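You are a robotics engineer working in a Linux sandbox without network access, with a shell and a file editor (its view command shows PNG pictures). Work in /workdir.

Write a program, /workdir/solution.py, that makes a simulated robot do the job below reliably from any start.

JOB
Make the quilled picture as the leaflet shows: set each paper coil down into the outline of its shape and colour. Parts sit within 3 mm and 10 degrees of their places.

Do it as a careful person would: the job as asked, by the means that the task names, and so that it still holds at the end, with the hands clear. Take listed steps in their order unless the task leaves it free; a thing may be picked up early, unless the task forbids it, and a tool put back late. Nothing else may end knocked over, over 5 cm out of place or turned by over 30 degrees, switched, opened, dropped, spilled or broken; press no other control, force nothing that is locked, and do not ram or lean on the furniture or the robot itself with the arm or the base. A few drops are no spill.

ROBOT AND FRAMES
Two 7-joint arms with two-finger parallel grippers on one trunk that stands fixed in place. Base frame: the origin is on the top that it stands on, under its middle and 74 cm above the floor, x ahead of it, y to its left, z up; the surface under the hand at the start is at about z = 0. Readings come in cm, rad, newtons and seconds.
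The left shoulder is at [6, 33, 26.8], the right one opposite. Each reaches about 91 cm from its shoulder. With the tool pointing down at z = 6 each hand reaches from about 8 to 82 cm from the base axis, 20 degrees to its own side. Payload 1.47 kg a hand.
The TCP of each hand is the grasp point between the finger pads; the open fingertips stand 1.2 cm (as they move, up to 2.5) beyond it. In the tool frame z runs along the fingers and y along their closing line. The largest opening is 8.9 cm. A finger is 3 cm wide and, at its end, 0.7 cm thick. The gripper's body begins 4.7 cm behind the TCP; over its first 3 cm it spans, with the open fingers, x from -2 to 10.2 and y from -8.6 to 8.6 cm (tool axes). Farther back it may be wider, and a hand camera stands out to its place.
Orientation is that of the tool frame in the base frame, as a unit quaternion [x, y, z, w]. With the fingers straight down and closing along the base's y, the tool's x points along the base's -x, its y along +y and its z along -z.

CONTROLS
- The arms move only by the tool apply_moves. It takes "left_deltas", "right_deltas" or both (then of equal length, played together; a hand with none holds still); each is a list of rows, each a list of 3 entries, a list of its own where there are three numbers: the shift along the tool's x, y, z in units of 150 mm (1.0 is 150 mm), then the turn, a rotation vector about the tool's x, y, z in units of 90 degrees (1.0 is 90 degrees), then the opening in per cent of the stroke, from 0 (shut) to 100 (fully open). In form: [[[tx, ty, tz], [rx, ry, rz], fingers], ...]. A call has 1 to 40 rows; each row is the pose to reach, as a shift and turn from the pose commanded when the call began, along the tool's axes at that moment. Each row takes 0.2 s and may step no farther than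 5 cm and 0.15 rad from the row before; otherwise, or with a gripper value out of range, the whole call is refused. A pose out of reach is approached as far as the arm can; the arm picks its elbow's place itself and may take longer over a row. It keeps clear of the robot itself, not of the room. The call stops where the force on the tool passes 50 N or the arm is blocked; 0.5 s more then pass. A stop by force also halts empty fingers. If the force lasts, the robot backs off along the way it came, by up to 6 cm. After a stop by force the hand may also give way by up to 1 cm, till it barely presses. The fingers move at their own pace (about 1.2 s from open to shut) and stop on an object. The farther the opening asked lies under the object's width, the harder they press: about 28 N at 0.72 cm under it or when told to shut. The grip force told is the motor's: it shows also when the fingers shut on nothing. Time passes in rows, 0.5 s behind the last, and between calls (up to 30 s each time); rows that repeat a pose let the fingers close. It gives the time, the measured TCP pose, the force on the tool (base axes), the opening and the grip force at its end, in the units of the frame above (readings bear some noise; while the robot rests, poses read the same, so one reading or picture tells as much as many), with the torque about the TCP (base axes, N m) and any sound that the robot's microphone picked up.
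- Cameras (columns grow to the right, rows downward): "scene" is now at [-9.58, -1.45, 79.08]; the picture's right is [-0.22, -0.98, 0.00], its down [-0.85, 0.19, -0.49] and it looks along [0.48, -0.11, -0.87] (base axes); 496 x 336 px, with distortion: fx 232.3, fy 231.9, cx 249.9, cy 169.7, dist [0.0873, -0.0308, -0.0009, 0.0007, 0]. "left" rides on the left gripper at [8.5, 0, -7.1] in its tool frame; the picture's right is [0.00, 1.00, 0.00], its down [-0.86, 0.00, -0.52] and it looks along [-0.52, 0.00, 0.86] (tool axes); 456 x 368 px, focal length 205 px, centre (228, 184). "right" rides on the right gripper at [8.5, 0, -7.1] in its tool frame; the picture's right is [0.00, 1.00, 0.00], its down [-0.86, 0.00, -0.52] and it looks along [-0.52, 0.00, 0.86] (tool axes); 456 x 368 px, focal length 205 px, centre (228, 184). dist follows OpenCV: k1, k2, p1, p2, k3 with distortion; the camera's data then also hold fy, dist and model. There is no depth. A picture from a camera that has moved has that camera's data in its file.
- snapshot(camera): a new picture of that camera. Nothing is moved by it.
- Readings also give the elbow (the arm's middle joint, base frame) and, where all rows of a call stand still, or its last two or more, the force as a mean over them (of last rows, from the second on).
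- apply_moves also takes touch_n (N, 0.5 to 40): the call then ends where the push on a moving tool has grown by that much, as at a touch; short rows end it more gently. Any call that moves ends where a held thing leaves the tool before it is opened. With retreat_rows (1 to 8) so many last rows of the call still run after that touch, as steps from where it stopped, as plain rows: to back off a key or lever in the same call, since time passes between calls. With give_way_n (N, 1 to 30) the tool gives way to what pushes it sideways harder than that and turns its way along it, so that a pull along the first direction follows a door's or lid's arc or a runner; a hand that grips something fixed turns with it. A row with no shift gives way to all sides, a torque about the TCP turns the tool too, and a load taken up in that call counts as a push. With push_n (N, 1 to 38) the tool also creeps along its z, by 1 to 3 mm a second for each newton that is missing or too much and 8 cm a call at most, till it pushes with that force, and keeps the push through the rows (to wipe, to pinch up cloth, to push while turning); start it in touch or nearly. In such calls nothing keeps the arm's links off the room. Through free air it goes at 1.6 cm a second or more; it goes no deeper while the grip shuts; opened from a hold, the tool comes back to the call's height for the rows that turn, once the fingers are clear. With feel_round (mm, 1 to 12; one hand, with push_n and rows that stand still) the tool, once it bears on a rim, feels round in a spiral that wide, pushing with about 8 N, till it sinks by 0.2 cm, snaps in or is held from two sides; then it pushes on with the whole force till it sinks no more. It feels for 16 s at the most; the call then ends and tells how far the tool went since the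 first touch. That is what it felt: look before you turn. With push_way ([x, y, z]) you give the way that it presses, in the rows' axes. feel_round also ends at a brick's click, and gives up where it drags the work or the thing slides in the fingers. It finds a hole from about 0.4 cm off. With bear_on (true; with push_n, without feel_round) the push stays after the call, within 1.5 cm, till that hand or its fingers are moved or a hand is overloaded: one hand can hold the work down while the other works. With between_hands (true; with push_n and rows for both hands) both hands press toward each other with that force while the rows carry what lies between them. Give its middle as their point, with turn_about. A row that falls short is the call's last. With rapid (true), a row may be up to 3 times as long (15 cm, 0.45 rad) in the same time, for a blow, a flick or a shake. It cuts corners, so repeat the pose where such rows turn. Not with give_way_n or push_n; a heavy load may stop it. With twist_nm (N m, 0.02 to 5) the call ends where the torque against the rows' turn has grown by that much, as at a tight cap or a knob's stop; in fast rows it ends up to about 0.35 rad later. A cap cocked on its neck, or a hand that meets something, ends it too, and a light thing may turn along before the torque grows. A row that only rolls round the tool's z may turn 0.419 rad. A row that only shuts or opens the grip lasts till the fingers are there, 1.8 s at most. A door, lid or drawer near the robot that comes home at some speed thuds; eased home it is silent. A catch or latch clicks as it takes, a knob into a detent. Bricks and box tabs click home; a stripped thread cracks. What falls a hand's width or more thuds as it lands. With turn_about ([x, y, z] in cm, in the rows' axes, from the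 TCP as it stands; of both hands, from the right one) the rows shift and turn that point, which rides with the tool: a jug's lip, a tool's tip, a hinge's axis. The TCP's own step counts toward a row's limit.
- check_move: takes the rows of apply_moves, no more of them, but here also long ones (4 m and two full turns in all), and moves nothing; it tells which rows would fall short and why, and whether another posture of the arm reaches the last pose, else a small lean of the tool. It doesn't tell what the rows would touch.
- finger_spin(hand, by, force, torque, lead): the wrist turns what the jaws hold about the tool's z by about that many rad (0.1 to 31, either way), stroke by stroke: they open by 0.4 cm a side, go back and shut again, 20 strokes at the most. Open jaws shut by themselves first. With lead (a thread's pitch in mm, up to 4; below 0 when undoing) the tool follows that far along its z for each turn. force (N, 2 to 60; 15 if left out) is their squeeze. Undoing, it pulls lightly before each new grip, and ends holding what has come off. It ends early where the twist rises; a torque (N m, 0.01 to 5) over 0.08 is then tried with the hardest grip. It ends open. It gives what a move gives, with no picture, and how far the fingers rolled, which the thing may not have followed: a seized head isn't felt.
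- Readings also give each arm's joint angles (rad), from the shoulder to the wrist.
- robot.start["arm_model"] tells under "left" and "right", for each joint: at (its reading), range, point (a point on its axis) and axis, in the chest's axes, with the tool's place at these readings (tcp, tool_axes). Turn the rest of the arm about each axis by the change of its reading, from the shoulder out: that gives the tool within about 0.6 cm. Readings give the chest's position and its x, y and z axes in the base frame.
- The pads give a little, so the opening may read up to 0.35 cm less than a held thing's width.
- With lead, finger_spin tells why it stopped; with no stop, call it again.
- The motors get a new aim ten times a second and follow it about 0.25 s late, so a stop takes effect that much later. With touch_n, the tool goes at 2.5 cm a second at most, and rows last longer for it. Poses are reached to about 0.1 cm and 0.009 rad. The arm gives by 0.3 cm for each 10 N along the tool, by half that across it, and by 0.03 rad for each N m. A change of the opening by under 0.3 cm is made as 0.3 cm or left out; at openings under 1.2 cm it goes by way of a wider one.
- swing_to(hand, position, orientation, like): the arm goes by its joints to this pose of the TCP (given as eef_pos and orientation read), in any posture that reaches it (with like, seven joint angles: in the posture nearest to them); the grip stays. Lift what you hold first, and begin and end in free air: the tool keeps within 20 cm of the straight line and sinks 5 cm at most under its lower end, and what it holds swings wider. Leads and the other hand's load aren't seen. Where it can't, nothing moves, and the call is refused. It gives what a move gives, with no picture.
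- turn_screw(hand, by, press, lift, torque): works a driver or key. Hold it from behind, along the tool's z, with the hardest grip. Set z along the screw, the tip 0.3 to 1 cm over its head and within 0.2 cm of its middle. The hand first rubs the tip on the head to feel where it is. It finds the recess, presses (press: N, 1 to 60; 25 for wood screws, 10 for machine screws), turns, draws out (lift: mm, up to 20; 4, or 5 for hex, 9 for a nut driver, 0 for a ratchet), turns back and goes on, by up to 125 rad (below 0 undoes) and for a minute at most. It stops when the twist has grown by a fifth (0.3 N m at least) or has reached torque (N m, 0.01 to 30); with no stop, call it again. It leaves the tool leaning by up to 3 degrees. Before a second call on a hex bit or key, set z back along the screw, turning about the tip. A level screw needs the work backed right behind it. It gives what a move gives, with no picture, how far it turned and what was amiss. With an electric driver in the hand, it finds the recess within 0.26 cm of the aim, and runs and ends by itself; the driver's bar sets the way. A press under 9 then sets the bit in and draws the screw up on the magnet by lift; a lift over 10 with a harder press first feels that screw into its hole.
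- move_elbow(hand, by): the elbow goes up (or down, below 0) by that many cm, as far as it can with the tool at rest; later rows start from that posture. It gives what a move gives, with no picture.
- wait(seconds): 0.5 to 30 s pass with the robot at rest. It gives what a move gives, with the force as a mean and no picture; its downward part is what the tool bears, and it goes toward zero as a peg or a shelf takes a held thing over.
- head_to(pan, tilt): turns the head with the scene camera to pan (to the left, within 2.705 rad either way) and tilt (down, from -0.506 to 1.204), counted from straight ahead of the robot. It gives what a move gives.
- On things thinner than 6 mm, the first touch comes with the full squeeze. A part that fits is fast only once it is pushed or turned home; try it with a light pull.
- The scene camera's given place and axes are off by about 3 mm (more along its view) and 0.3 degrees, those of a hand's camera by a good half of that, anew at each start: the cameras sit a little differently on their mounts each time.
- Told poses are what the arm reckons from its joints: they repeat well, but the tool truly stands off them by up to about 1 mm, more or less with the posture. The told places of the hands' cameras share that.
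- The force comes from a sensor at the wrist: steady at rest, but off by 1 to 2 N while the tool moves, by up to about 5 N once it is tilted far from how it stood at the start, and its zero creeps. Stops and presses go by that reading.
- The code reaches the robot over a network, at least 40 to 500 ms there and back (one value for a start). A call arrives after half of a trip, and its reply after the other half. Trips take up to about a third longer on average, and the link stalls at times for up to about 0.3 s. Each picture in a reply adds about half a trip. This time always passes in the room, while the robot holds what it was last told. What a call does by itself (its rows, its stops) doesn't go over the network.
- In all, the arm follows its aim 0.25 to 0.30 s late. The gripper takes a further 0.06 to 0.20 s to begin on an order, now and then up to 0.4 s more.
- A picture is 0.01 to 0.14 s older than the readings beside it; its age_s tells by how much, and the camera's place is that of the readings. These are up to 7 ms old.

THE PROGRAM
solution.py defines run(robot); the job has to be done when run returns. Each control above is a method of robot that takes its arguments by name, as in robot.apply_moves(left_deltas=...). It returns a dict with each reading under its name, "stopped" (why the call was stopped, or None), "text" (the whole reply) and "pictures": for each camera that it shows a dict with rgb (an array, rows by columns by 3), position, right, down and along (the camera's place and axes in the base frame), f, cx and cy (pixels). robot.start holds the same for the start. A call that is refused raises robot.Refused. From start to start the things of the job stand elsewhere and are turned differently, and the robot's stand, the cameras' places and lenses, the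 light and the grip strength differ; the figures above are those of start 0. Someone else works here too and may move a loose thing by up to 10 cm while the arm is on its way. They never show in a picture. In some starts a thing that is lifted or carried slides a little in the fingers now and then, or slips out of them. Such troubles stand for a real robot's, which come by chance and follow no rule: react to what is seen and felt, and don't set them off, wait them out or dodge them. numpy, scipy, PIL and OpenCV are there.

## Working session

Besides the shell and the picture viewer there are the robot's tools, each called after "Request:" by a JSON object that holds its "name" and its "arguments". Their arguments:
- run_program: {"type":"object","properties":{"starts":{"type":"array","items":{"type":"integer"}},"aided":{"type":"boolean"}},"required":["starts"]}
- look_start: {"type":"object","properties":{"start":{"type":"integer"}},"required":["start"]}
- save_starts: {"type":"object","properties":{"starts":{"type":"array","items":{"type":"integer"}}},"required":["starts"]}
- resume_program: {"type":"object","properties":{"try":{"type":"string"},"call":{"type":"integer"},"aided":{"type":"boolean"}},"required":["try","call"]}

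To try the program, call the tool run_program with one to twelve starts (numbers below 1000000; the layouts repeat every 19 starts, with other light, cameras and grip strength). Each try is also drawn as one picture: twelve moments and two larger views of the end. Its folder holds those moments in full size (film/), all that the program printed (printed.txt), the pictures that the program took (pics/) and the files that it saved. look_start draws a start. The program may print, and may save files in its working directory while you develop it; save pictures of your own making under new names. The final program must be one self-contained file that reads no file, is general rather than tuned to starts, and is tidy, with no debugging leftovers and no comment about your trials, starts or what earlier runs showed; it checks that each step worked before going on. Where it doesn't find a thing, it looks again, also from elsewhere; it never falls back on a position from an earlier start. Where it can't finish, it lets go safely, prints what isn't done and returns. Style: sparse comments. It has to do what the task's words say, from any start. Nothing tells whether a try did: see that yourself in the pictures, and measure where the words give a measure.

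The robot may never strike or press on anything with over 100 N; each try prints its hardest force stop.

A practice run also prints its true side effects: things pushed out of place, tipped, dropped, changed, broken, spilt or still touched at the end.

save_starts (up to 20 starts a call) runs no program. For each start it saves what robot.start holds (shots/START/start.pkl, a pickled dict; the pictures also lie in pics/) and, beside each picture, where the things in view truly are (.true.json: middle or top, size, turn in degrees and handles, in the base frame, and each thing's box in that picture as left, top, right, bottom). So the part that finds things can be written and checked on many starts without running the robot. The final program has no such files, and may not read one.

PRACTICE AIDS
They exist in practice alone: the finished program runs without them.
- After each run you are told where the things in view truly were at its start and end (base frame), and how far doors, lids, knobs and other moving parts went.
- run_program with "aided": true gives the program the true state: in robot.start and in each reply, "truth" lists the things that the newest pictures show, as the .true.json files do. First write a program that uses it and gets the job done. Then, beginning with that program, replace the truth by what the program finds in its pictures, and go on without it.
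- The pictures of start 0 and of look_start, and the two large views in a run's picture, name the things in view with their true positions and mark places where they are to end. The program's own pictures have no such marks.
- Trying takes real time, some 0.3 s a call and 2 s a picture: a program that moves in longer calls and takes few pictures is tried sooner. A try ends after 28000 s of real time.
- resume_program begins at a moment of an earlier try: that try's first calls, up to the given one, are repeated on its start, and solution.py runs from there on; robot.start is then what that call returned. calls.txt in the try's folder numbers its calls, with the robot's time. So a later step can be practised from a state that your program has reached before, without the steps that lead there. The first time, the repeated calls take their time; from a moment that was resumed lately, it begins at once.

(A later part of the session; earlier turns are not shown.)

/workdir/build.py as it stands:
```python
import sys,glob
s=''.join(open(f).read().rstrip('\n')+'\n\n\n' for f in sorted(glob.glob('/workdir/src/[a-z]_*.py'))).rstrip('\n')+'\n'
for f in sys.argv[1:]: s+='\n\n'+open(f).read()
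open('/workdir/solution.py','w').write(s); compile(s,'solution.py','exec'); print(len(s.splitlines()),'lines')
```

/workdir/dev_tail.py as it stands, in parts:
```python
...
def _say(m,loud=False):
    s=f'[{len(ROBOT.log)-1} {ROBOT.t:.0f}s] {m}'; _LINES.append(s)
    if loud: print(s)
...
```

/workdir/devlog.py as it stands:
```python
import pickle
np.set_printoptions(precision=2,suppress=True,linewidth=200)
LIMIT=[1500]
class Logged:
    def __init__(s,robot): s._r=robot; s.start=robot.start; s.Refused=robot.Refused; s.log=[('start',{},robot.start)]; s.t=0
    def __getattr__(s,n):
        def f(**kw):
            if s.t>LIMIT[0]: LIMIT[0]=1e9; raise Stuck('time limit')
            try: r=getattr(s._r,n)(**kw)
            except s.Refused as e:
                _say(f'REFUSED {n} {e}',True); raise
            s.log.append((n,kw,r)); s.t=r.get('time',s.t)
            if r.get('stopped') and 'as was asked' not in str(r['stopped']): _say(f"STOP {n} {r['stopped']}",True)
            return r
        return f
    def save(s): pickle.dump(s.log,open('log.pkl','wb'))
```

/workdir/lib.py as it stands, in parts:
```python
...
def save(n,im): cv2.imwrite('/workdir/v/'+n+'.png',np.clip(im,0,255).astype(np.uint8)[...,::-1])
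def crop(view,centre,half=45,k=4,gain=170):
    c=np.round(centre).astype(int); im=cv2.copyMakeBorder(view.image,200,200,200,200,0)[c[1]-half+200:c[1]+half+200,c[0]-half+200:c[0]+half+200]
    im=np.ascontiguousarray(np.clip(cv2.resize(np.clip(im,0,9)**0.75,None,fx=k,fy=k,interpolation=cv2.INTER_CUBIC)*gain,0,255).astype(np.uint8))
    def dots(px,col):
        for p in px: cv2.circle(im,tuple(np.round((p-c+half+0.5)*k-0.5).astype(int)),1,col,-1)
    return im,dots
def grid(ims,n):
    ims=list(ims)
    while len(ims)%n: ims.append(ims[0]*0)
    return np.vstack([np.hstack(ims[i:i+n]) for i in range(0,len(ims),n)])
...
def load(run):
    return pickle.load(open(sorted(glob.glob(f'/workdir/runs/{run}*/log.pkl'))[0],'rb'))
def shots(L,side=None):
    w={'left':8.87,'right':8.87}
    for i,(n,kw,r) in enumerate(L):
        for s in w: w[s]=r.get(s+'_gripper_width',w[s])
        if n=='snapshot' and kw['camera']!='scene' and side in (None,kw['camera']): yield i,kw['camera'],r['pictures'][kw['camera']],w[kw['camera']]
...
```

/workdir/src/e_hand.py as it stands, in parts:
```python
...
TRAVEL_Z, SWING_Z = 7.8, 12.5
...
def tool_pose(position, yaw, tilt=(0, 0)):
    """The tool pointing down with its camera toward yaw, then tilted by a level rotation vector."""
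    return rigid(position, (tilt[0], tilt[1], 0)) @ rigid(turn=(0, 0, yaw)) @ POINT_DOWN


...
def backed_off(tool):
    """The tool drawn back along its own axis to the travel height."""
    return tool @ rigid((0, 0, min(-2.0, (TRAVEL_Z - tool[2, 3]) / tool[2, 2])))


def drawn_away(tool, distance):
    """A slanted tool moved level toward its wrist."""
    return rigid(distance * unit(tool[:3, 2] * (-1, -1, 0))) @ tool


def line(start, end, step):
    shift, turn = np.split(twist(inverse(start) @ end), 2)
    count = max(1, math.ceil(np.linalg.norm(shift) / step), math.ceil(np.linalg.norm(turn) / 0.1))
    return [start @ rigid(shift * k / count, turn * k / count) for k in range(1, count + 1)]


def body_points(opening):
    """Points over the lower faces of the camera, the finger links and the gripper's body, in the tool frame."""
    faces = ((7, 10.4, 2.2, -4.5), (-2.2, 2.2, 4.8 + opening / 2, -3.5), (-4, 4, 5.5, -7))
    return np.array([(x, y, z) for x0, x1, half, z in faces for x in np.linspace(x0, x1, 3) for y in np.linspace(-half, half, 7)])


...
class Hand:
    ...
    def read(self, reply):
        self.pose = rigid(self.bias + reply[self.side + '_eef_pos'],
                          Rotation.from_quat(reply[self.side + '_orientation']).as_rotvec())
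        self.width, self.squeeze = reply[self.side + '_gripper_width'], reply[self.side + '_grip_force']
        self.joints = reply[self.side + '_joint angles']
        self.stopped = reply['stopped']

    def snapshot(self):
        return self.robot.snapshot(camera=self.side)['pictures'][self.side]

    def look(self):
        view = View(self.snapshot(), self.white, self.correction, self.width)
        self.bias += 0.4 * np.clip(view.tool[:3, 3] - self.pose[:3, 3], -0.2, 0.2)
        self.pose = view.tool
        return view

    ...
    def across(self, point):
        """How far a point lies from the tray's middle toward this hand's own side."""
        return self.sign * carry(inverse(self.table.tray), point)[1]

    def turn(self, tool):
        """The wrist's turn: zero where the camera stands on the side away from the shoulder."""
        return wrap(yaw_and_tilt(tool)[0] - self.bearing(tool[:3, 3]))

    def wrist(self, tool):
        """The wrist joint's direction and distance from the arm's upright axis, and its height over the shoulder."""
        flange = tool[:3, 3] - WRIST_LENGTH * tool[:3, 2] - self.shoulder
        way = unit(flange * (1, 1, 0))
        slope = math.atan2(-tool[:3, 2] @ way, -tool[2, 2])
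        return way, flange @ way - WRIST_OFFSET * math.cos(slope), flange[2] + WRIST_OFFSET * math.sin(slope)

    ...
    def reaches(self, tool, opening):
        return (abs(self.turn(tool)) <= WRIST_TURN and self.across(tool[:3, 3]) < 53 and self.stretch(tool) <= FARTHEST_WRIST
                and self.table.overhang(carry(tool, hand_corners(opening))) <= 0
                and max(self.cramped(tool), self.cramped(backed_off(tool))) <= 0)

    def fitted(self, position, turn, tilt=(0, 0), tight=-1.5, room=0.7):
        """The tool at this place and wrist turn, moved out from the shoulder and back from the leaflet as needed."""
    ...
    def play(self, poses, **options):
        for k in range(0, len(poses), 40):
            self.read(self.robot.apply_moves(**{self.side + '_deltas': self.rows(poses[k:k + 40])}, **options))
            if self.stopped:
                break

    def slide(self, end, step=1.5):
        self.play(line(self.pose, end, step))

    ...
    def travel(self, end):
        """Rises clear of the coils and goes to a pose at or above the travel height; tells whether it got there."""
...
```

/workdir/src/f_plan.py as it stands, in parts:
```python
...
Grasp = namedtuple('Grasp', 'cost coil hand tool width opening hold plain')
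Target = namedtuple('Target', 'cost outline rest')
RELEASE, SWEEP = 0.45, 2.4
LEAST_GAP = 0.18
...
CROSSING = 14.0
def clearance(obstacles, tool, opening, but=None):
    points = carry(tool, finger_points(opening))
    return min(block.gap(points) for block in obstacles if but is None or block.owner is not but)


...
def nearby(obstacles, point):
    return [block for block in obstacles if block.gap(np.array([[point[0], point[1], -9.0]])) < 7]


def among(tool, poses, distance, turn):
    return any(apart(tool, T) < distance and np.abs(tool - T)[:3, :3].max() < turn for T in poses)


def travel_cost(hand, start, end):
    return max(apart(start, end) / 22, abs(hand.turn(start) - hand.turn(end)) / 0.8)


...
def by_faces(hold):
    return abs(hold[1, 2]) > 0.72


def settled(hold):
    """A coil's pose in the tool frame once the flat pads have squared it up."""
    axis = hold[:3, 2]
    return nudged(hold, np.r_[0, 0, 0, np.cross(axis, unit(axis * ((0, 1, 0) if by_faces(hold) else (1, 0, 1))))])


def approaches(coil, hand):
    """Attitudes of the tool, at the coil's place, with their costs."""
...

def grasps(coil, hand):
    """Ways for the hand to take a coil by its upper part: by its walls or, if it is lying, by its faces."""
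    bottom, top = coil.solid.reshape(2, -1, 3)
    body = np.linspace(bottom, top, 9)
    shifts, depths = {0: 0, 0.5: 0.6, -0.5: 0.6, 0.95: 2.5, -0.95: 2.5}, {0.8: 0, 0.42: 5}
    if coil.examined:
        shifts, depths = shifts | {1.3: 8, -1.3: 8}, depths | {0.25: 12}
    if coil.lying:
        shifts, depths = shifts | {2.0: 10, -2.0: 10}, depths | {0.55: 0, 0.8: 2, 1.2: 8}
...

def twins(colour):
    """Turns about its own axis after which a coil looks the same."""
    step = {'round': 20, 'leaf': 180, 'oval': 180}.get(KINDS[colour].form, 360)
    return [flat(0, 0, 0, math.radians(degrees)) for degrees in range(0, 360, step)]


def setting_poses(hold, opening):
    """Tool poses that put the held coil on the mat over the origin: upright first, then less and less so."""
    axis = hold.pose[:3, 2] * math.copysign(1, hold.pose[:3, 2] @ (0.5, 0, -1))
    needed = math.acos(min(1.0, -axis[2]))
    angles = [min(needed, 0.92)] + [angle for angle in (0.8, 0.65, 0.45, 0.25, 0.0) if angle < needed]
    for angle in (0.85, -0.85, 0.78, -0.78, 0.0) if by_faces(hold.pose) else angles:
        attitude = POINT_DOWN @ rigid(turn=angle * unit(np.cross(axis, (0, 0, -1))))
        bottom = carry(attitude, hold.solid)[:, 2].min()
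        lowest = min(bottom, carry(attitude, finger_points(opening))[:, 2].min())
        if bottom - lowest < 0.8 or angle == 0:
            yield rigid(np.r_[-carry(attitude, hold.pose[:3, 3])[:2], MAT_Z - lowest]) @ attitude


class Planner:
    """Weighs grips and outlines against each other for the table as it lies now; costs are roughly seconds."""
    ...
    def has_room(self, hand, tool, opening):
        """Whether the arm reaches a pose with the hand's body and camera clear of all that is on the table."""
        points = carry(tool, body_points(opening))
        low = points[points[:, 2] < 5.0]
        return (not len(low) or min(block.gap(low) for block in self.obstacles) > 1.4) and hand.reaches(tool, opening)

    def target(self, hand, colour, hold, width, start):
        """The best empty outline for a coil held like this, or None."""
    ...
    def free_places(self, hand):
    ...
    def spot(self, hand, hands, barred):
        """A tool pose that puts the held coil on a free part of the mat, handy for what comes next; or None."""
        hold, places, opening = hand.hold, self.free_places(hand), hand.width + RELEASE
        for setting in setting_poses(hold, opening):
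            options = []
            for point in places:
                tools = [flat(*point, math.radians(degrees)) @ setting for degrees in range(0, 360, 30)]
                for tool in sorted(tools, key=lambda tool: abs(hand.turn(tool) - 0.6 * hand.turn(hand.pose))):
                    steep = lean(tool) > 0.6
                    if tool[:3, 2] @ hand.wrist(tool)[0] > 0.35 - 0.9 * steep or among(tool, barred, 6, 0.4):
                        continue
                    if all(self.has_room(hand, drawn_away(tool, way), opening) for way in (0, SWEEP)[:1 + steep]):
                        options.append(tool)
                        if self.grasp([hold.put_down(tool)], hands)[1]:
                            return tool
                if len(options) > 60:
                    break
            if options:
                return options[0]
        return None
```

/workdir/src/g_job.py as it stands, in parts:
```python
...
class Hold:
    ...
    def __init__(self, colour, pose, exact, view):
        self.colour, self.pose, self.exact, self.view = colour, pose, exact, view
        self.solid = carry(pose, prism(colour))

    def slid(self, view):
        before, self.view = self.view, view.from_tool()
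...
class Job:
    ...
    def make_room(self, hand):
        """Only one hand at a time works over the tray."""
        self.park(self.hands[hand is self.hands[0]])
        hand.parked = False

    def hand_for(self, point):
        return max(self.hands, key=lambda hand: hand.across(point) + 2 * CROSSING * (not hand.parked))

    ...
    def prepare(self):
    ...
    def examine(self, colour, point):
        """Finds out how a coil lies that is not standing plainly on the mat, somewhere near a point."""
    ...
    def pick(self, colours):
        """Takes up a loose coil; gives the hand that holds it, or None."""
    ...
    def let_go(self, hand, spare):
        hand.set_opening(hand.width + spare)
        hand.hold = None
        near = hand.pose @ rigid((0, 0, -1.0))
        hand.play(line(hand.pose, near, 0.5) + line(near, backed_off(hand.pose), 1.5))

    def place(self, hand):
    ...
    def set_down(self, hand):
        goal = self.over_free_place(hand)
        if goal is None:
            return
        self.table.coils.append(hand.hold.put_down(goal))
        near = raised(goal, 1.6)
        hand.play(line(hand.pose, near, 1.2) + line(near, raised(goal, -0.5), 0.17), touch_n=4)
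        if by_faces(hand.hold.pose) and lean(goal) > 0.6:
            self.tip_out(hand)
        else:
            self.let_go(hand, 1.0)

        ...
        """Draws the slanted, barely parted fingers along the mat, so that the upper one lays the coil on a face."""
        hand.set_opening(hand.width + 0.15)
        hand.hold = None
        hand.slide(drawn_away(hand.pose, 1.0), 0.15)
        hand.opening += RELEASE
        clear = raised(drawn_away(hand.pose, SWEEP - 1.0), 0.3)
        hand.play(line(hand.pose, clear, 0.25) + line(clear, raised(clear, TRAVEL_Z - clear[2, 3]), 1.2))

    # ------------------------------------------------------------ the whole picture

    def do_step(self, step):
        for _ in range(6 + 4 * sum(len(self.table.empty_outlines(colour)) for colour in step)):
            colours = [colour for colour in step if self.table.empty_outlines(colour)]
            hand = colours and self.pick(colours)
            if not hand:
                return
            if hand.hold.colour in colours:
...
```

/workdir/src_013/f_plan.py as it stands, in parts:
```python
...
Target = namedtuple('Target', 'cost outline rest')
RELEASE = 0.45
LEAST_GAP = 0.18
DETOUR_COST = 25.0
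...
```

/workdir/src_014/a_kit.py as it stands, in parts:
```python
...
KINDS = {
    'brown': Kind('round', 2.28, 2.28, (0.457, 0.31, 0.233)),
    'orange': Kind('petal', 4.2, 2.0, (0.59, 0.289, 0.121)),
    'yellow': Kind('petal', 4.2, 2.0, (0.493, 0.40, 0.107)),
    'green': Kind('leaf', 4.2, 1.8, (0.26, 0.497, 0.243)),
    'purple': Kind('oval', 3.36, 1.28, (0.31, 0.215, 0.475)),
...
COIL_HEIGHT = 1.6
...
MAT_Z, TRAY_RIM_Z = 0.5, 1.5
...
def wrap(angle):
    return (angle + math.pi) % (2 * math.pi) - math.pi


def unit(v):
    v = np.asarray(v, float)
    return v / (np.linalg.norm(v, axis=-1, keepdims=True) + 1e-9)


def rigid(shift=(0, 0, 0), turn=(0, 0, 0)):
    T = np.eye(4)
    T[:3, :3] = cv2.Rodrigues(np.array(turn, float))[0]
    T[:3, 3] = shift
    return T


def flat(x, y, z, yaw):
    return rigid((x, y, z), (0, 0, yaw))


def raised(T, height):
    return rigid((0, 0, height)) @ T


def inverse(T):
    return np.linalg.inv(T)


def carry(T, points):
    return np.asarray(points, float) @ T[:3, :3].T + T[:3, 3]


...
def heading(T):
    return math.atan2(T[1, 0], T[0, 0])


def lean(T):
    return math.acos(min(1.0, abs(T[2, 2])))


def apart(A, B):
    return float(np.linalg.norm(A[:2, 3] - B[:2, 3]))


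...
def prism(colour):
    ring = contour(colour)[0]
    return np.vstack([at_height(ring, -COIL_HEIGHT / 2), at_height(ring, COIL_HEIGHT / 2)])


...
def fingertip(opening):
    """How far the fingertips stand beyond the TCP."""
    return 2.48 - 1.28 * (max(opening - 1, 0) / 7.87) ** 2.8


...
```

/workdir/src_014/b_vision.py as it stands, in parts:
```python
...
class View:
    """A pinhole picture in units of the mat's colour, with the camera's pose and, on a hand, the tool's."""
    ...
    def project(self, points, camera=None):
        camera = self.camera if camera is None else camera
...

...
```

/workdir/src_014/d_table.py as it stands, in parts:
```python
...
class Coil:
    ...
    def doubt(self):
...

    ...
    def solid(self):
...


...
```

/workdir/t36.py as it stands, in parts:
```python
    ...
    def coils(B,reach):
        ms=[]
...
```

```bash
cd /workdir; python3 - <<'E'
from lib import *
L=load('016_start1'); cal=pickle.load(open('runs/016_start1/cal.pkl','rb'))
ims=[]
for side,colour,idx in (('left','yellow',(34,36,38,40,42,44)),('right','purple',(85,87,89,91,93,95))):
  for i in idx:
    v=View(L[i][2]['pictures'][side],*cal[side],0.0)
    c=v.project(carry(v.tool,[(0,0,2.48)]))[0]
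    im,dots=crop(v,c+(0,-5),36,6,150); dots(v.project(carry(v.tool,[(1.5,y,2.48) for y in (-.7,0,.7)])),(255,255,255)); ims.append(im)
save('a',grid(ims,3)[::1])
E
```

```text
(no output)
```

View /workdir/v/a.png

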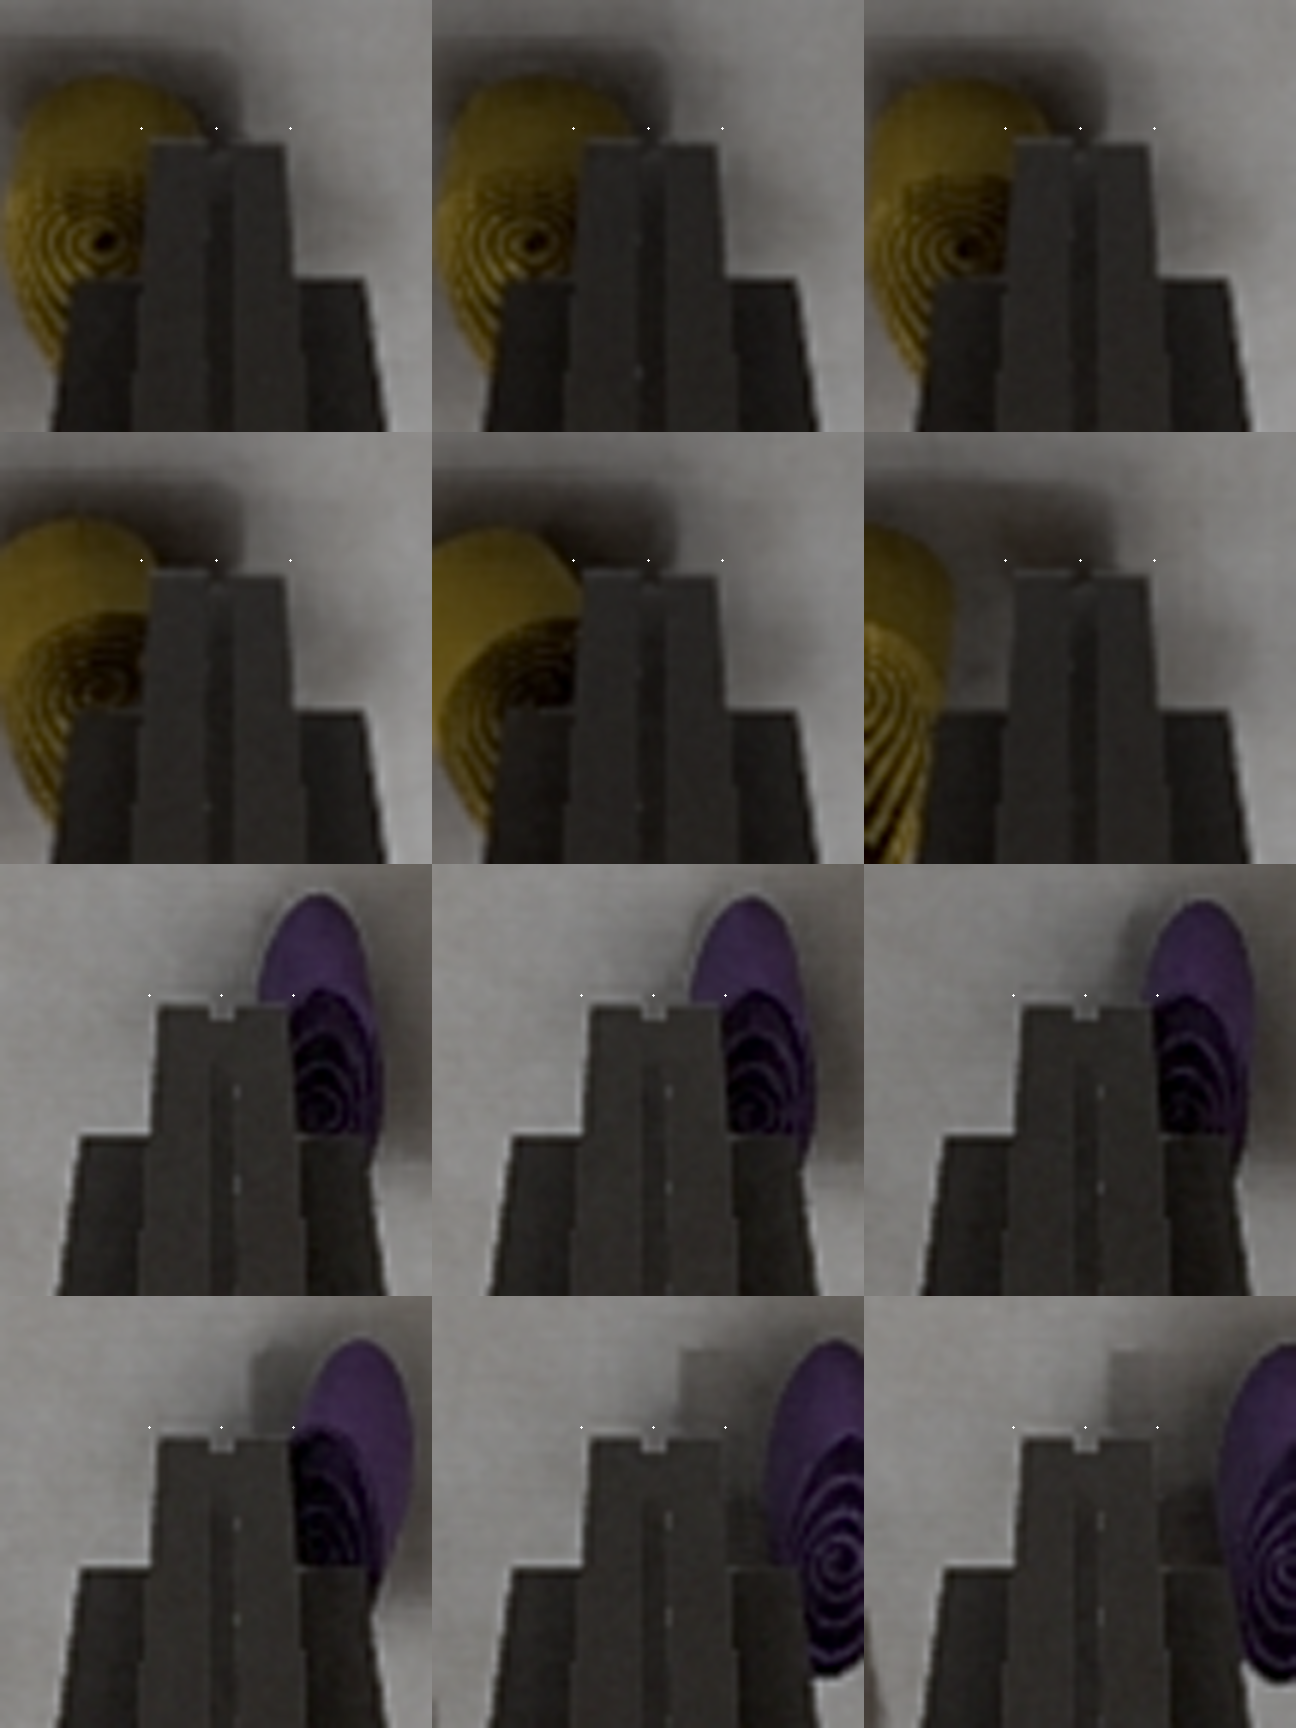

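```bash
cd /workdir; cat > exp6.py <<'E'
def _lay(j,coil,mode,d,deep,sx):
    K=KINDS[coil.colour]; P=Planner(j.table); blocks=[b for b in nearby(P.obstacles,coil.pose[:3,3]) if b.owner is not coil]; opts=[]; h=heading(coil.pose); H=COIL_HEIGHT
    for way,yaw,hand in itertools.product((1,-1),(0,np.pi),j.hands):
        edge=flat(*coil.pose[:2,3],MAT_Z,h+way*np.pi/2)@rigid((K.width/2,0,0))
        pts=[(-d+sx*H*math.sin(a),0,H*math.cos(a)) for a in np.linspace(0,1.15,10)]; pts.append((1.6,0,pts[-1][2]))
        path=[tool_pose(carry(edge,np.add(p,(0.7,0,fingertip(0)))),h+yaw) for p in pts]
        gap=min(clearance(blocks,t,0) for t in path)
        if gap>0.2 and hand.across(coil.pose[:3,3])>-CROSSING and all(hand.reaches(t,0) for t in (path[0],path[-1])): opts.append((3*hand.parked+travel_cost(hand,hand.pose,path[0]),hand,path))
    if not opts: return False
    _,hand,path=min(opts,key=lambda o:o[0]); j.make_room(hand); hand.opening=0; hand.travel(backed_off(path[0])); near=raised(path[0],0.5)
    hand.play(line(hand.pose,near,1.2)+line(near,raised(path[0],-0.3),0.1),touch_n=3); lv=hand.pose[2,3]-path[0][2,3]
    _say(f'LAY {coil.colour} {mode} d {d} deep {deep} sx {sx} level {lv:.2f}')
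    if mode=='go':
        hand.play([raised(p,lv-deep) for p in path[:1]+path],touch_n=15); _say(f'{hand.stopped}')
    else:
        cmd=hand.pose
        for p in path:
            hand.pose=cmd; cmd=raised(p,lv-deep); hand.play([cmd]); R=ROBOT.log[-1][2]
            _say(f"  {carry(inverse(path[0]),hand.pose[:3,3])} F {path[0][:3,:3].T@R[hand.side+'_ft_force']}"); hand.snapshot()
    hand.slide(backed_off(hand.pose)); hand.opening=6; hand.play([hand.pose]); hand.snapshot(); return True
def _exp(j):
    j.prepare(); used=[]
    for colour,mode,d,deep,sx in [('yellow','step',0.5,0.15,1.0),('red','go',0.5,0.15,1.0),('green','go',0.5,0.15,0.8),('orange','go',0.5,0.2,1.0),('purple','step',0.4,0.15,0.8),('blue','go',0.4,0.2,1.0),('pink','go',0.4,0.2,0.8),('yellow','go',0.35,0.2,0.8),('orange','go',0.6,0.25,1.0)]:
        cs=[c for c in j.table.coils if c.colour==colour and all(apart(c.pose,u)>3 for u in used)]
        cs.sort(key=lambda c:min(np.linalg.norm(c.pose[:2,3]-(36,y)) for y in (-22,24)))
        for c in cs[:2]:
            h=j.hand_for(c.pose[:3,3]); j.make_room(h); h.opening=6; h.travel(h.fitted(np.r_[c.pose[:2,3],8.5],0)); j.look(h)
            if c in j.table.coils and _lay(j,c,mode,d,deep,sx): used.append(c.pose); break
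Job.make_picture=_exp
E
python3 build.py devlog.py dev_tail.py exp6.py
```

```text
1912 lines
```

Request:
{"name": "run_program", "arguments": {"starts": [1], "aided": true}}

```text
start 1: the program ran to its end; ended at 192 s after 145 calls; force stops 0; side effects: none; picture: runs/020_start1/film.png
truly, at the start (base frame, cm): framed quilling board middle [35.4, 7.0, 1.6], turned -90.0 degrees; brown round coil middle [39.0, 40.9, 1.3], turned -94.0 degrees; orange petal coil middle [31.7, -26.8, 1.3], turned 113.0 degrees; yellow petal coil middle [49.4, 20.1, 1.3], turned 114.0 degrees; orange petal coil middle [45.8, 33.6, 1.3], turned 107.0 degrees; yellow petal coil middle [32.1, 26.6, 1.3], turned -96.0 degrees; orange petal coil middle [38.5, -19.7, 1.3], turned 89.0 degrees; yellow petal coil middle [38.5, -26.9, 1.3], turned -82.0 degrees; orange petal coil middle [45.4, -12.6, 1.3], turned 68.0 degrees; yellow petal coil middle [31.8, -12.4, 1.3], turned -88.0 degrees; green leaf coil middle [38.9, 26.5, 1.3], turned 78.0 degrees; green leaf coil middle [25.4, 33.8, 1.3], turned -71.0 degrees; purple oval coil middle [45.3, -19.8, 1.3], turned 68.0 degrees; blue wing coil middle [13.4, -23.6, 0.8], turned 24.0 degrees; blue wing coil middle [37.2, -14.4, 1.3], turned -60.0 degrees; pink wing coil middle [39.0, 33.7, 1.3], turned -104.0 degrees
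truly, at the end (base frame, cm): framed quilling board middle [35.4, 7.0, 1.6], turned -90.0 degrees; brown round coil middle [39.0, 40.9, 1.3], turned -94.0 degrees; orange petal coil middle [31.7, -26.9, 1.3], turned 111.0 degrees; yellow petal coil middle [49.4, 20.1, 1.3], turned 114.0 degrees; orange petal coil middle [45.8, 33.6, 1.3], turned 107.0 degrees; yellow petal coil middle [32.5, 26.9, 1.3], turned -88.0 degrees; orange petal coil middle [38.9, -19.9, 1.3], turned 84.0 degrees; yellow petal coil middle [38.8, -26.7, 1.3], turned -76.0 degrees; orange petal coil middle [45.4, -12.6, 1.3], turned 68.0 degrees; yellow petal coil middle [31.8, -12.4, 1.3], turned -88.0 degrees; green leaf coil middle [39.1, 26.5, 1.3], turned 78.0 degrees; green leaf coil middle [25.4, 33.8, 1.3], turned -71.0 degrees; purple oval coil middle [45.1, -19.7, 1.2], turned 67.0 degrees; blue wing coil middle [13.4, -23.6, 0.8], turned 24.0 degrees; blue wing coil middle [37.6, -13.8, 1.3], turned -49.0 degrees; pink wing coil middle [39.0, 33.7, 1.3], turned -104.0 degrees
Not done, these outlines are still empty: brown, orange, yellow, orange, yellow, orange, yellow, orange, yellow, green, green, purple, blue, blue, pink, pink, red, red, red
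{'] swing': 2} sim 192s cpu 8s calls 146
```

```bash
cd /workdir; grep -v swing runs/020_start1/trace.txt | tail -n +4 | cut -c1-100; python3 - <<'E'
from lib import *
L=load('020_start1')
ims=[cv2.resize(p['rgb'][130:290,148:308],None,fx=1.6,fy=1.6,interpolation=cv2.INTER_CUBIC) for i,s,p,w in shots(L) if i>36 and w>5 and L[i-2][2].get(s+'_gripper_width',9)<1 and len(L[i-1][1][s+'_deltas'])==1]
save('a',grid(ims,5))
E
```

```text
[33 54s] LAY yellow step d 0.5 deep 0.15 sx 1.0 level -0.05
[34 54s]   [-0.   -0.04  0.06] F [ 0.42  0.16 -2.7 ]
[36 55s]   [-0.04  0.02  0.06] F [ 0.19 -0.12 -5.1 ]
[38 56s]   [-0.05  0.29  0.06] F [ 0.04  0.4  -5.4 ]
[40 57s]   [-0.04  0.41  0.08] F [-0.38  1.24 -7.8 ]
[42 58s]   [-0.05  0.63  0.11] F [-0.6   2.07 -7.8 ]
[44 59s]   [-0.03  0.93  0.23] F [ -0.44   4.67 -10.3 ]
[46 60s]   [-0.01  1.06  0.68] F [-0.19  0.12  0.  ]
[48 61s]   [-0.06  1.29  0.78] F [-0.2   0.02  0.1 ]
[50 62s]   [0.   1.38 0.98] F [-0.09  0.11 -0.1 ]
[52 63s]   [0.02 1.47 1.13] F [-0.07  0.31  0.1 ]
[54 64s]   [-0.06  2.1   1.19] F [-0.5   0.05  0.1 ]
[62 75s] LAY red go d 0.5 deep 0.15 sx 1.0 level -0.05
[63 78s] None
[70 88s] LAY green go d 0.5 deep 0.15 sx 0.8 level -0.05
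[71 91s] stopped in row 10 (left hand): the force on the tool changed by as much as was asked; the c
[79 104s] LAY orange go d 0.5 deep 0.2 sx 1.0 level -0.03
[80 107s] None
[87 118s] LAY purple step d 0.4 deep 0.15 sx 0.8 level -0.04
[88 119s]   [0.06 0.03 0.05] F [ 0.26  0.11 -2.1 ]
[90 120s]   [ 0.04 -0.18  0.06] F [-0.07 -0.19 -4.2 ]
[92 121s]   [ 0.03 -0.24  0.06] F [ 0.48 -0.41 -4.2 ]
[94 122s]   [ 0.07 -0.49  0.11] F [ 0.21 -0.83 -3.8 ]
[96 122s]   [ 0.06 -0.59  0.16] F [ 0.08 -1.97 -6.6 ]
[98 124s]   [ 0.09 -0.79  0.41] F [0.04 0.09 0.2 ]
[100 125s]   [ 0.05 -0.88  0.53] F [0.  0.  0.1]
[102 126s]   [ 0.08 -1.02  0.75] F [-0.04 -0.09  0.  ]
[104 127s]   [ 0.03 -1.1   0.85] F [-0.19  0.07  0.2 ]
[106 128s]   [ 0.12 -1.13  1.11] F [0.04 0.09 0.1 ]
[108 130s]   [ 0.05 -2.01  1.09] F [-0.06  0.13  0.2 ]
[116 141s] LAY blue go d 0.4 deep 0.2 sx 1.0 level -0.05
[117 144s] None
[124 155s] LAY pink go d 0.4 deep 0.2 sx 0.8 level -0.07
[125 158s] None
[132 170s] LAY yellow go d 0.35 deep 0.2 sx 0.8 level -0.05
[133 173s] None
[140 184s] LAY orange go d 0.6 deep 0.25 sx 1.0 level -0.03
[141 187s] stopped in row 9 (right hand): the force on the tool changed by as much as was asked; the
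[0] elbow (np.float64(55.00146525411798), 0)
```

View /workdir/v/a.png

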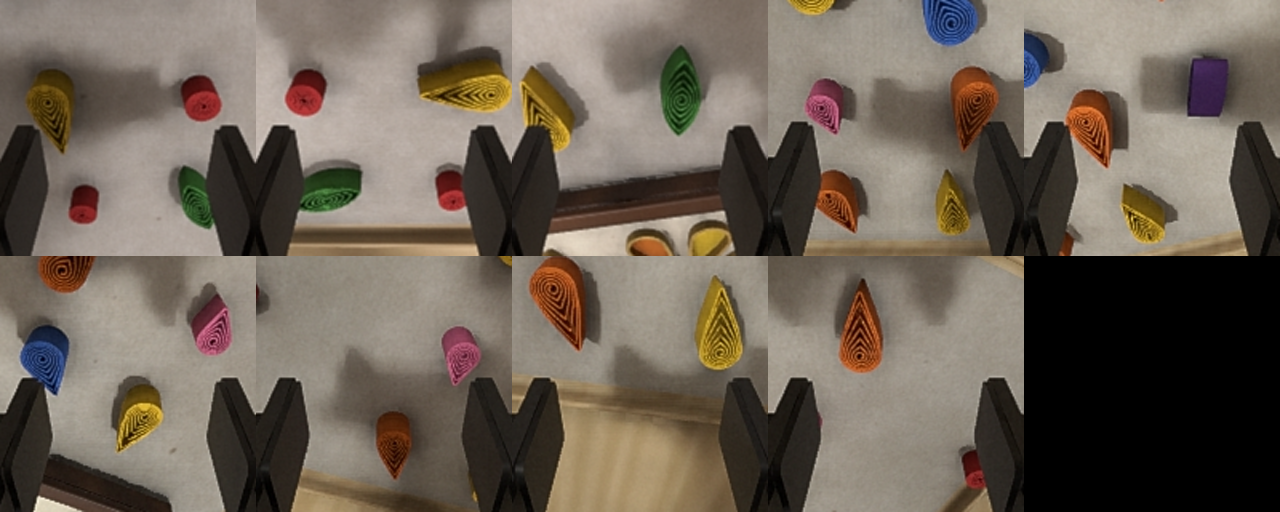

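```bash
cd /workdir; python3 - <<'E'
s=open('src/e_hand.py').read()
a=s.index('def drawn_away'); b=s.index('def line(start'); s=s[:a]+s[b:]
s=s.replace("(-4, 4, 5.5, -7))","(-4, 4, 5.5, -7), (-5.5, 5.5, 5.5, -13))")
s=s.replace('''"""Points over the lower faces of the camera, the finger links and the gripper's body, in the tool frame."""''','''"""Points over the lower faces of the camera, the finger links, the gripper's body and the wrist, in the tool frame."""''')
open('src/e_hand.py','w').write(s)

s=open('src/f_plan.py').read()
s=s.replace("RELEASE, SWEEP = 0.45, 2.4","RELEASE = 0.45\nDRAWN_BACK = rigid((0, 0, -1.8))")
a=s.index('def grasps('); b=s.index('def twins(')
s=s[:a]+'''def finger_places(coil, faces):
    """Shifts of the fingers across their width, and depths beyond the line of contact, each with its cost."""
    shifts, depths = {0: 0, 0.5: 0.6, -0.5: 0.6, 0.95: 2.5, -0.95: 2.5}, {0.8: 0, 0.42: 5}
    if faces:
        return shifts | {1.3: 6, -1.3: 6, 2.0: 10, -2.0: 10}, {0.45: 0, 0.8: 4, 1.2: 10, 0.25: 12}
    if coil.lying:
        return {0.8: 0, 0.3: 4}, {0.42: 0, 0.25: 4}
    return (shifts | {1.3: 8, -1.3: 8}, depths | {0.25: 12}) if coil.examined else (shifts, depths)


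def grasps(coil, hand):
    """Ways for the hand to take a coil by its upper part; a lying one is taken by its ends or by its faces."""
    body = np.linspace(*coil.solid.reshape(2, -1, 3), 9)
    pointed = KINDS[coil.colour].form in ('petal', 'wing')
    for axes, cost in approaches(coil, hand):
        roll = abs(axes[:3, 1] @ coil.pose[:3, 2])
        faces = roll > 0.72
        if faces != coil.lying and (faces or pointed):
            continue
        rings = carry(inverse(axes), body)
        edge = np.array([ring[ring[:, 2].argmin()] for ring in rings[::8]]) if faces else rings[4 if coil.lying else -1]
        one, other = edge[edge[:, 1].argmin()], edge[edge[:, 1].argmax()]
        width = other[1] - one[1]
        turning = abs(other[0] - one[0]) > 0.2 * width
        plain = lean(axes) < 0.02 and not coil.examined and not turning
        cost += (15 if coil.examined else 40) * math.sqrt(max(0.0, min(roll ** 2, 1 - roll ** 2)))
        cost += 25 * turning + 4 * max(0.0, abs(hand.turn(axes)) - 2.2) + 16 * (faces and not pointed)
        cost += 8 * (width > max(KINDS[coil.colour].width, COIL_HEIGHT) + 0.4)
        shifts, depths = finger_places(coil, faces)
        for shift, depth in itertools.product(shifts, depths):
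            x, z = (one[0] + other[0]) / 2 + shift, max(one[2], other[2]) + depth
            between = rings[(rings[..., 2] < z + 0.1) & (np.abs(rings[..., 0] - x) < 1.7)]
            if len(between) < 6 or between[:, 2].min() > z - 0.2:
                continue
            span = np.r_[between[:, 1], one[1], other[1]]
            tool = axes @ rigid((x, (span.min() + span.max()) / 2, z - fingertip(width)))
            repeats = sum(apart(tool, old) < 1 and abs(wrap(heading(tool) - heading(old))) < 0.4 for old in coil.failed)
            hold = settled(inverse(tool) @ coil.pose)
            for spare, extra in ((1.1, 0), (0.6, 2.5)):
                yield Grasp(cost + shifts[shift] + depths[depth] + extra + 12 * repeats, coil, hand, tool, width,
                            np.ptp(span) + spare, hold, plain)


'''+s[b:]
s=s.replace("[min(needed, 0.92)] + [angle for angle in (0.8, 0.65,","[min(needed, 1.05)] + [angle for angle in (0.92, 0.8, 0.65,")
s=s.replace("(0.85, -0.85, 0.78, -0.78, 0.0)","(0.94, -0.94, 0.86, -0.86, 0.0)")
s=s.replace("""        low = points[points[:, 2] < 5.0]
        return (not len(low) or min(block.gap(low) for block in self.obstacles) > 1.4) and hand.reaches(tool, opening)
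""","""        low = points[points[:, 2] < 5.0]
        clear = not len(low) or all(block.gap(low) > (1.4 if block.top > MAT_Z + 0.1 else 0.1) for block in self.obstacles)
        return clear and hand.reaches(tool, opening)
""")
s=s.replace("""                    steep = lean(tool) > 0.6
                    if tool[:3, 2] @ hand.wrist(tool)[0] > 0.35 - 0.9 * steep or among(tool, barred, 6, 0.4):
                        continue
                    if all(self.has_room(hand, drawn_away(tool, way), opening) for way in (0, SWEEP)[:1 + steep]):
""","""                    if tool[:3, 2] @ hand.wrist(tool)[0] > 0.35 - 0.9 * (lean(tool) > 0.6) or among(tool, barred, 6, 0.4):
                        continue
                    if self.has_room(hand, tool, opening) and self.has_room(hand, tool @ DRAWN_BACK, opening):
""")
s=s.replace("hand.hold, self.free_places(hand), hand.width + RELEASE","hand.hold, self.free_places(hand), hand.width + hand.hold.spare")
open('src/f_plan.py','w').write(s)

s=open('src/g_job.py').read()
a=s.index('        if by_faces(hand.hold.pose) and lean(goal)'); b=s.index('    # ------------------------------------------------------------ the whole')
s=s[:a]+'''        self.let_go(hand, hand.hold.spare)

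'''+s[b:]
s=s.replace("""        near = hand.pose @ rigid((0, 0, -1.0))
        hand.play(line(hand.pose, near, 0.5) + line(near, backed_off(hand.pose), 1.5))
""","""        clear = hand.pose @ DRAWN_BACK
        hand.play(line(hand.pose, clear, 0.6) + line(clear, raised(clear, max(0.0, TRAVEL_Z - clear[2, 3])), 1.5))
""")
s=s.replace("""        self.solid = carry(pose, prism(colour))
""","""        self.solid = carry(pose, prism(colour))
        self.spare = 0.2 if by_faces(pose) else 1.0
""")
open('src/g_job.py','w').write(s)
s=open('dev_tail.py').read()
import re
s=re.sub(r"_trace\(Job,'tip_out'.*\n","",s)
open('dev_tail.py','w').write(s)
E
cat > exp5.py <<'E'
def _exp(j):
    j.prepare(); T=j.table
    for colour in ['purple','pink','green','red','yellow','blue']:
        c=None
        for k in range(4 if colour in ('purple','pink') else 2):
            keep=[x for x in T.coils if x.colour==colour and c and x is not c]
            for x in keep: x.failed=[x.pose]*9
            hand=j.pick([colour])
            for x in keep: x.failed=[]
            if not hand: break
            if abs(hand.hold.pose[2,2])>0.7:
                hand.hold.pose=hand.hold.pose@rigid(turn=np.pi/2*unit(np.cross((0,0,1),hand.hold.pose[1,:3]))); hand.hold.spare=0.2
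            j.set_down(hand); c=T.coils[-1]; p=c.pose[:3,3]
            c.doubt(); j.examine(colour,p); c=min((x for x in T.coils if x.colour==colour),key=lambda x:apart(x.pose,rigid(p))); c.examined=c.lying; c.score=1
Job.make_picture=_exp
E
python3 build.py devlog.py dev_tail.py exp5.py; python3 t58.py 2 60
```

```text
1889 lines
[('lying board ok', 3), ('lying mat ok', 10), ('spot 54', 8), ('spot 60', 5), ('up board ok', 23), ('up mat ok', 23), ('up mat tight', 1)] [] 22.39922833442688
```

```bash
cd /workdir && ls && wc -l src/*.py solution.py && cat build.py && cat exp5.py
```

```text
ba.pkl
ba.py
base.py
build.py
c1.pkl
c2.pkl
cal0.pkl
dev.py
dev_tail.py
devlog.py
exp1.py
exp2.py
exp3.py
exp4.py
exp5.py
exp6.py
exp7.py
explore1.py
explore2.py
explore3.py
explore4.py
explore5.py
f.sh
geo.py
hover.pkl
kin.py
lib.py
mkres.py
moves.pkl
nog.pkl
pics
runs
scene19.pkl
shots
slid.pkl
solution.py
src
src_011
src_013
src_014
src_v1
start0
t1.py
t10.py
t11.py
t12.py
t13.py
t14.py
t15.py
t16.py
t17.py
t18.py
t19.py
t2.py
t20.py
t21.py
t22.py
t23.py
t24.py
t25.py
t26.py
t27.py
t28.py
t29.py
t3.py
t30.py
t31.py
t32.py
t33.py
t34.py
t35.py
t36.py
t37.py
t38.py
t39.py
t4.py
t40.py
t41.py
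t42.py
t43.py
t44.py
t45.py
t46.py
t47.py
t48.py
t49.py
t5.py
t50.py
t51.py
t52.py
t53.py
t54.py
t55.py
t56.py
t57.py
t58.py
t6.py
t7.py
t8.py
t9.py
tr.sh
v
   174 src/a_kit.py
   417 src/b_vision.py
   149 src/c_spot.py
   172 src/d_table.py
   260 src/e_hand.py
   221 src/f_plan.py
   397 src/g_job.py
  1889 solution.py
  3679 total
import sys,glob
s=''.join(open(f).read().rstrip('\n')+'\n\n\n' for f in sorted(glob.glob('/workdir/src/[a-z]_*.py'))).rstrip('\n')+'\n'
for f in sys.argv[1:]: s+='\n\n'+open(f).read()
open('/workdir/solution.py','w').write(s); compile(s,'solution.py','exec'); print(len(s.splitlines()),'lines')
def _exp(j):
    j.prepare(); T=j.table
    for colour in ['purple','pink','green','red','yellow','blue']:
        c=None
        for k in range(4 if colour in ('purple','pink') else 2):
            keep=[x for x in T.coils if x.colour==colour and c and x is not c]
            for x in keep: x.failed=[x.pose]*9
            hand=j.pick([colour])
            for x in keep: x.failed=[]
            if not hand: break
            if abs(hand.hold.pose[2,2])>0.7:
                hand.hold.pose=hand.hold.pose@rigid(turn=np.pi/2*unit(np.cross((0,0,1),hand.hold.pose[1,:3]))); hand.hold.spare=0.2
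            j.set_down(hand); c=T.coils[-1]; p=c.pose[:3,3]
            c.doubt(); j.examine(colour,p); c=min((x for x in T.coils if x.colour==colour),key=lambda x:apart(x.pose,rigid(p))); c.examined=c.lying; c.score=1
Job.make_picture=_exp
```

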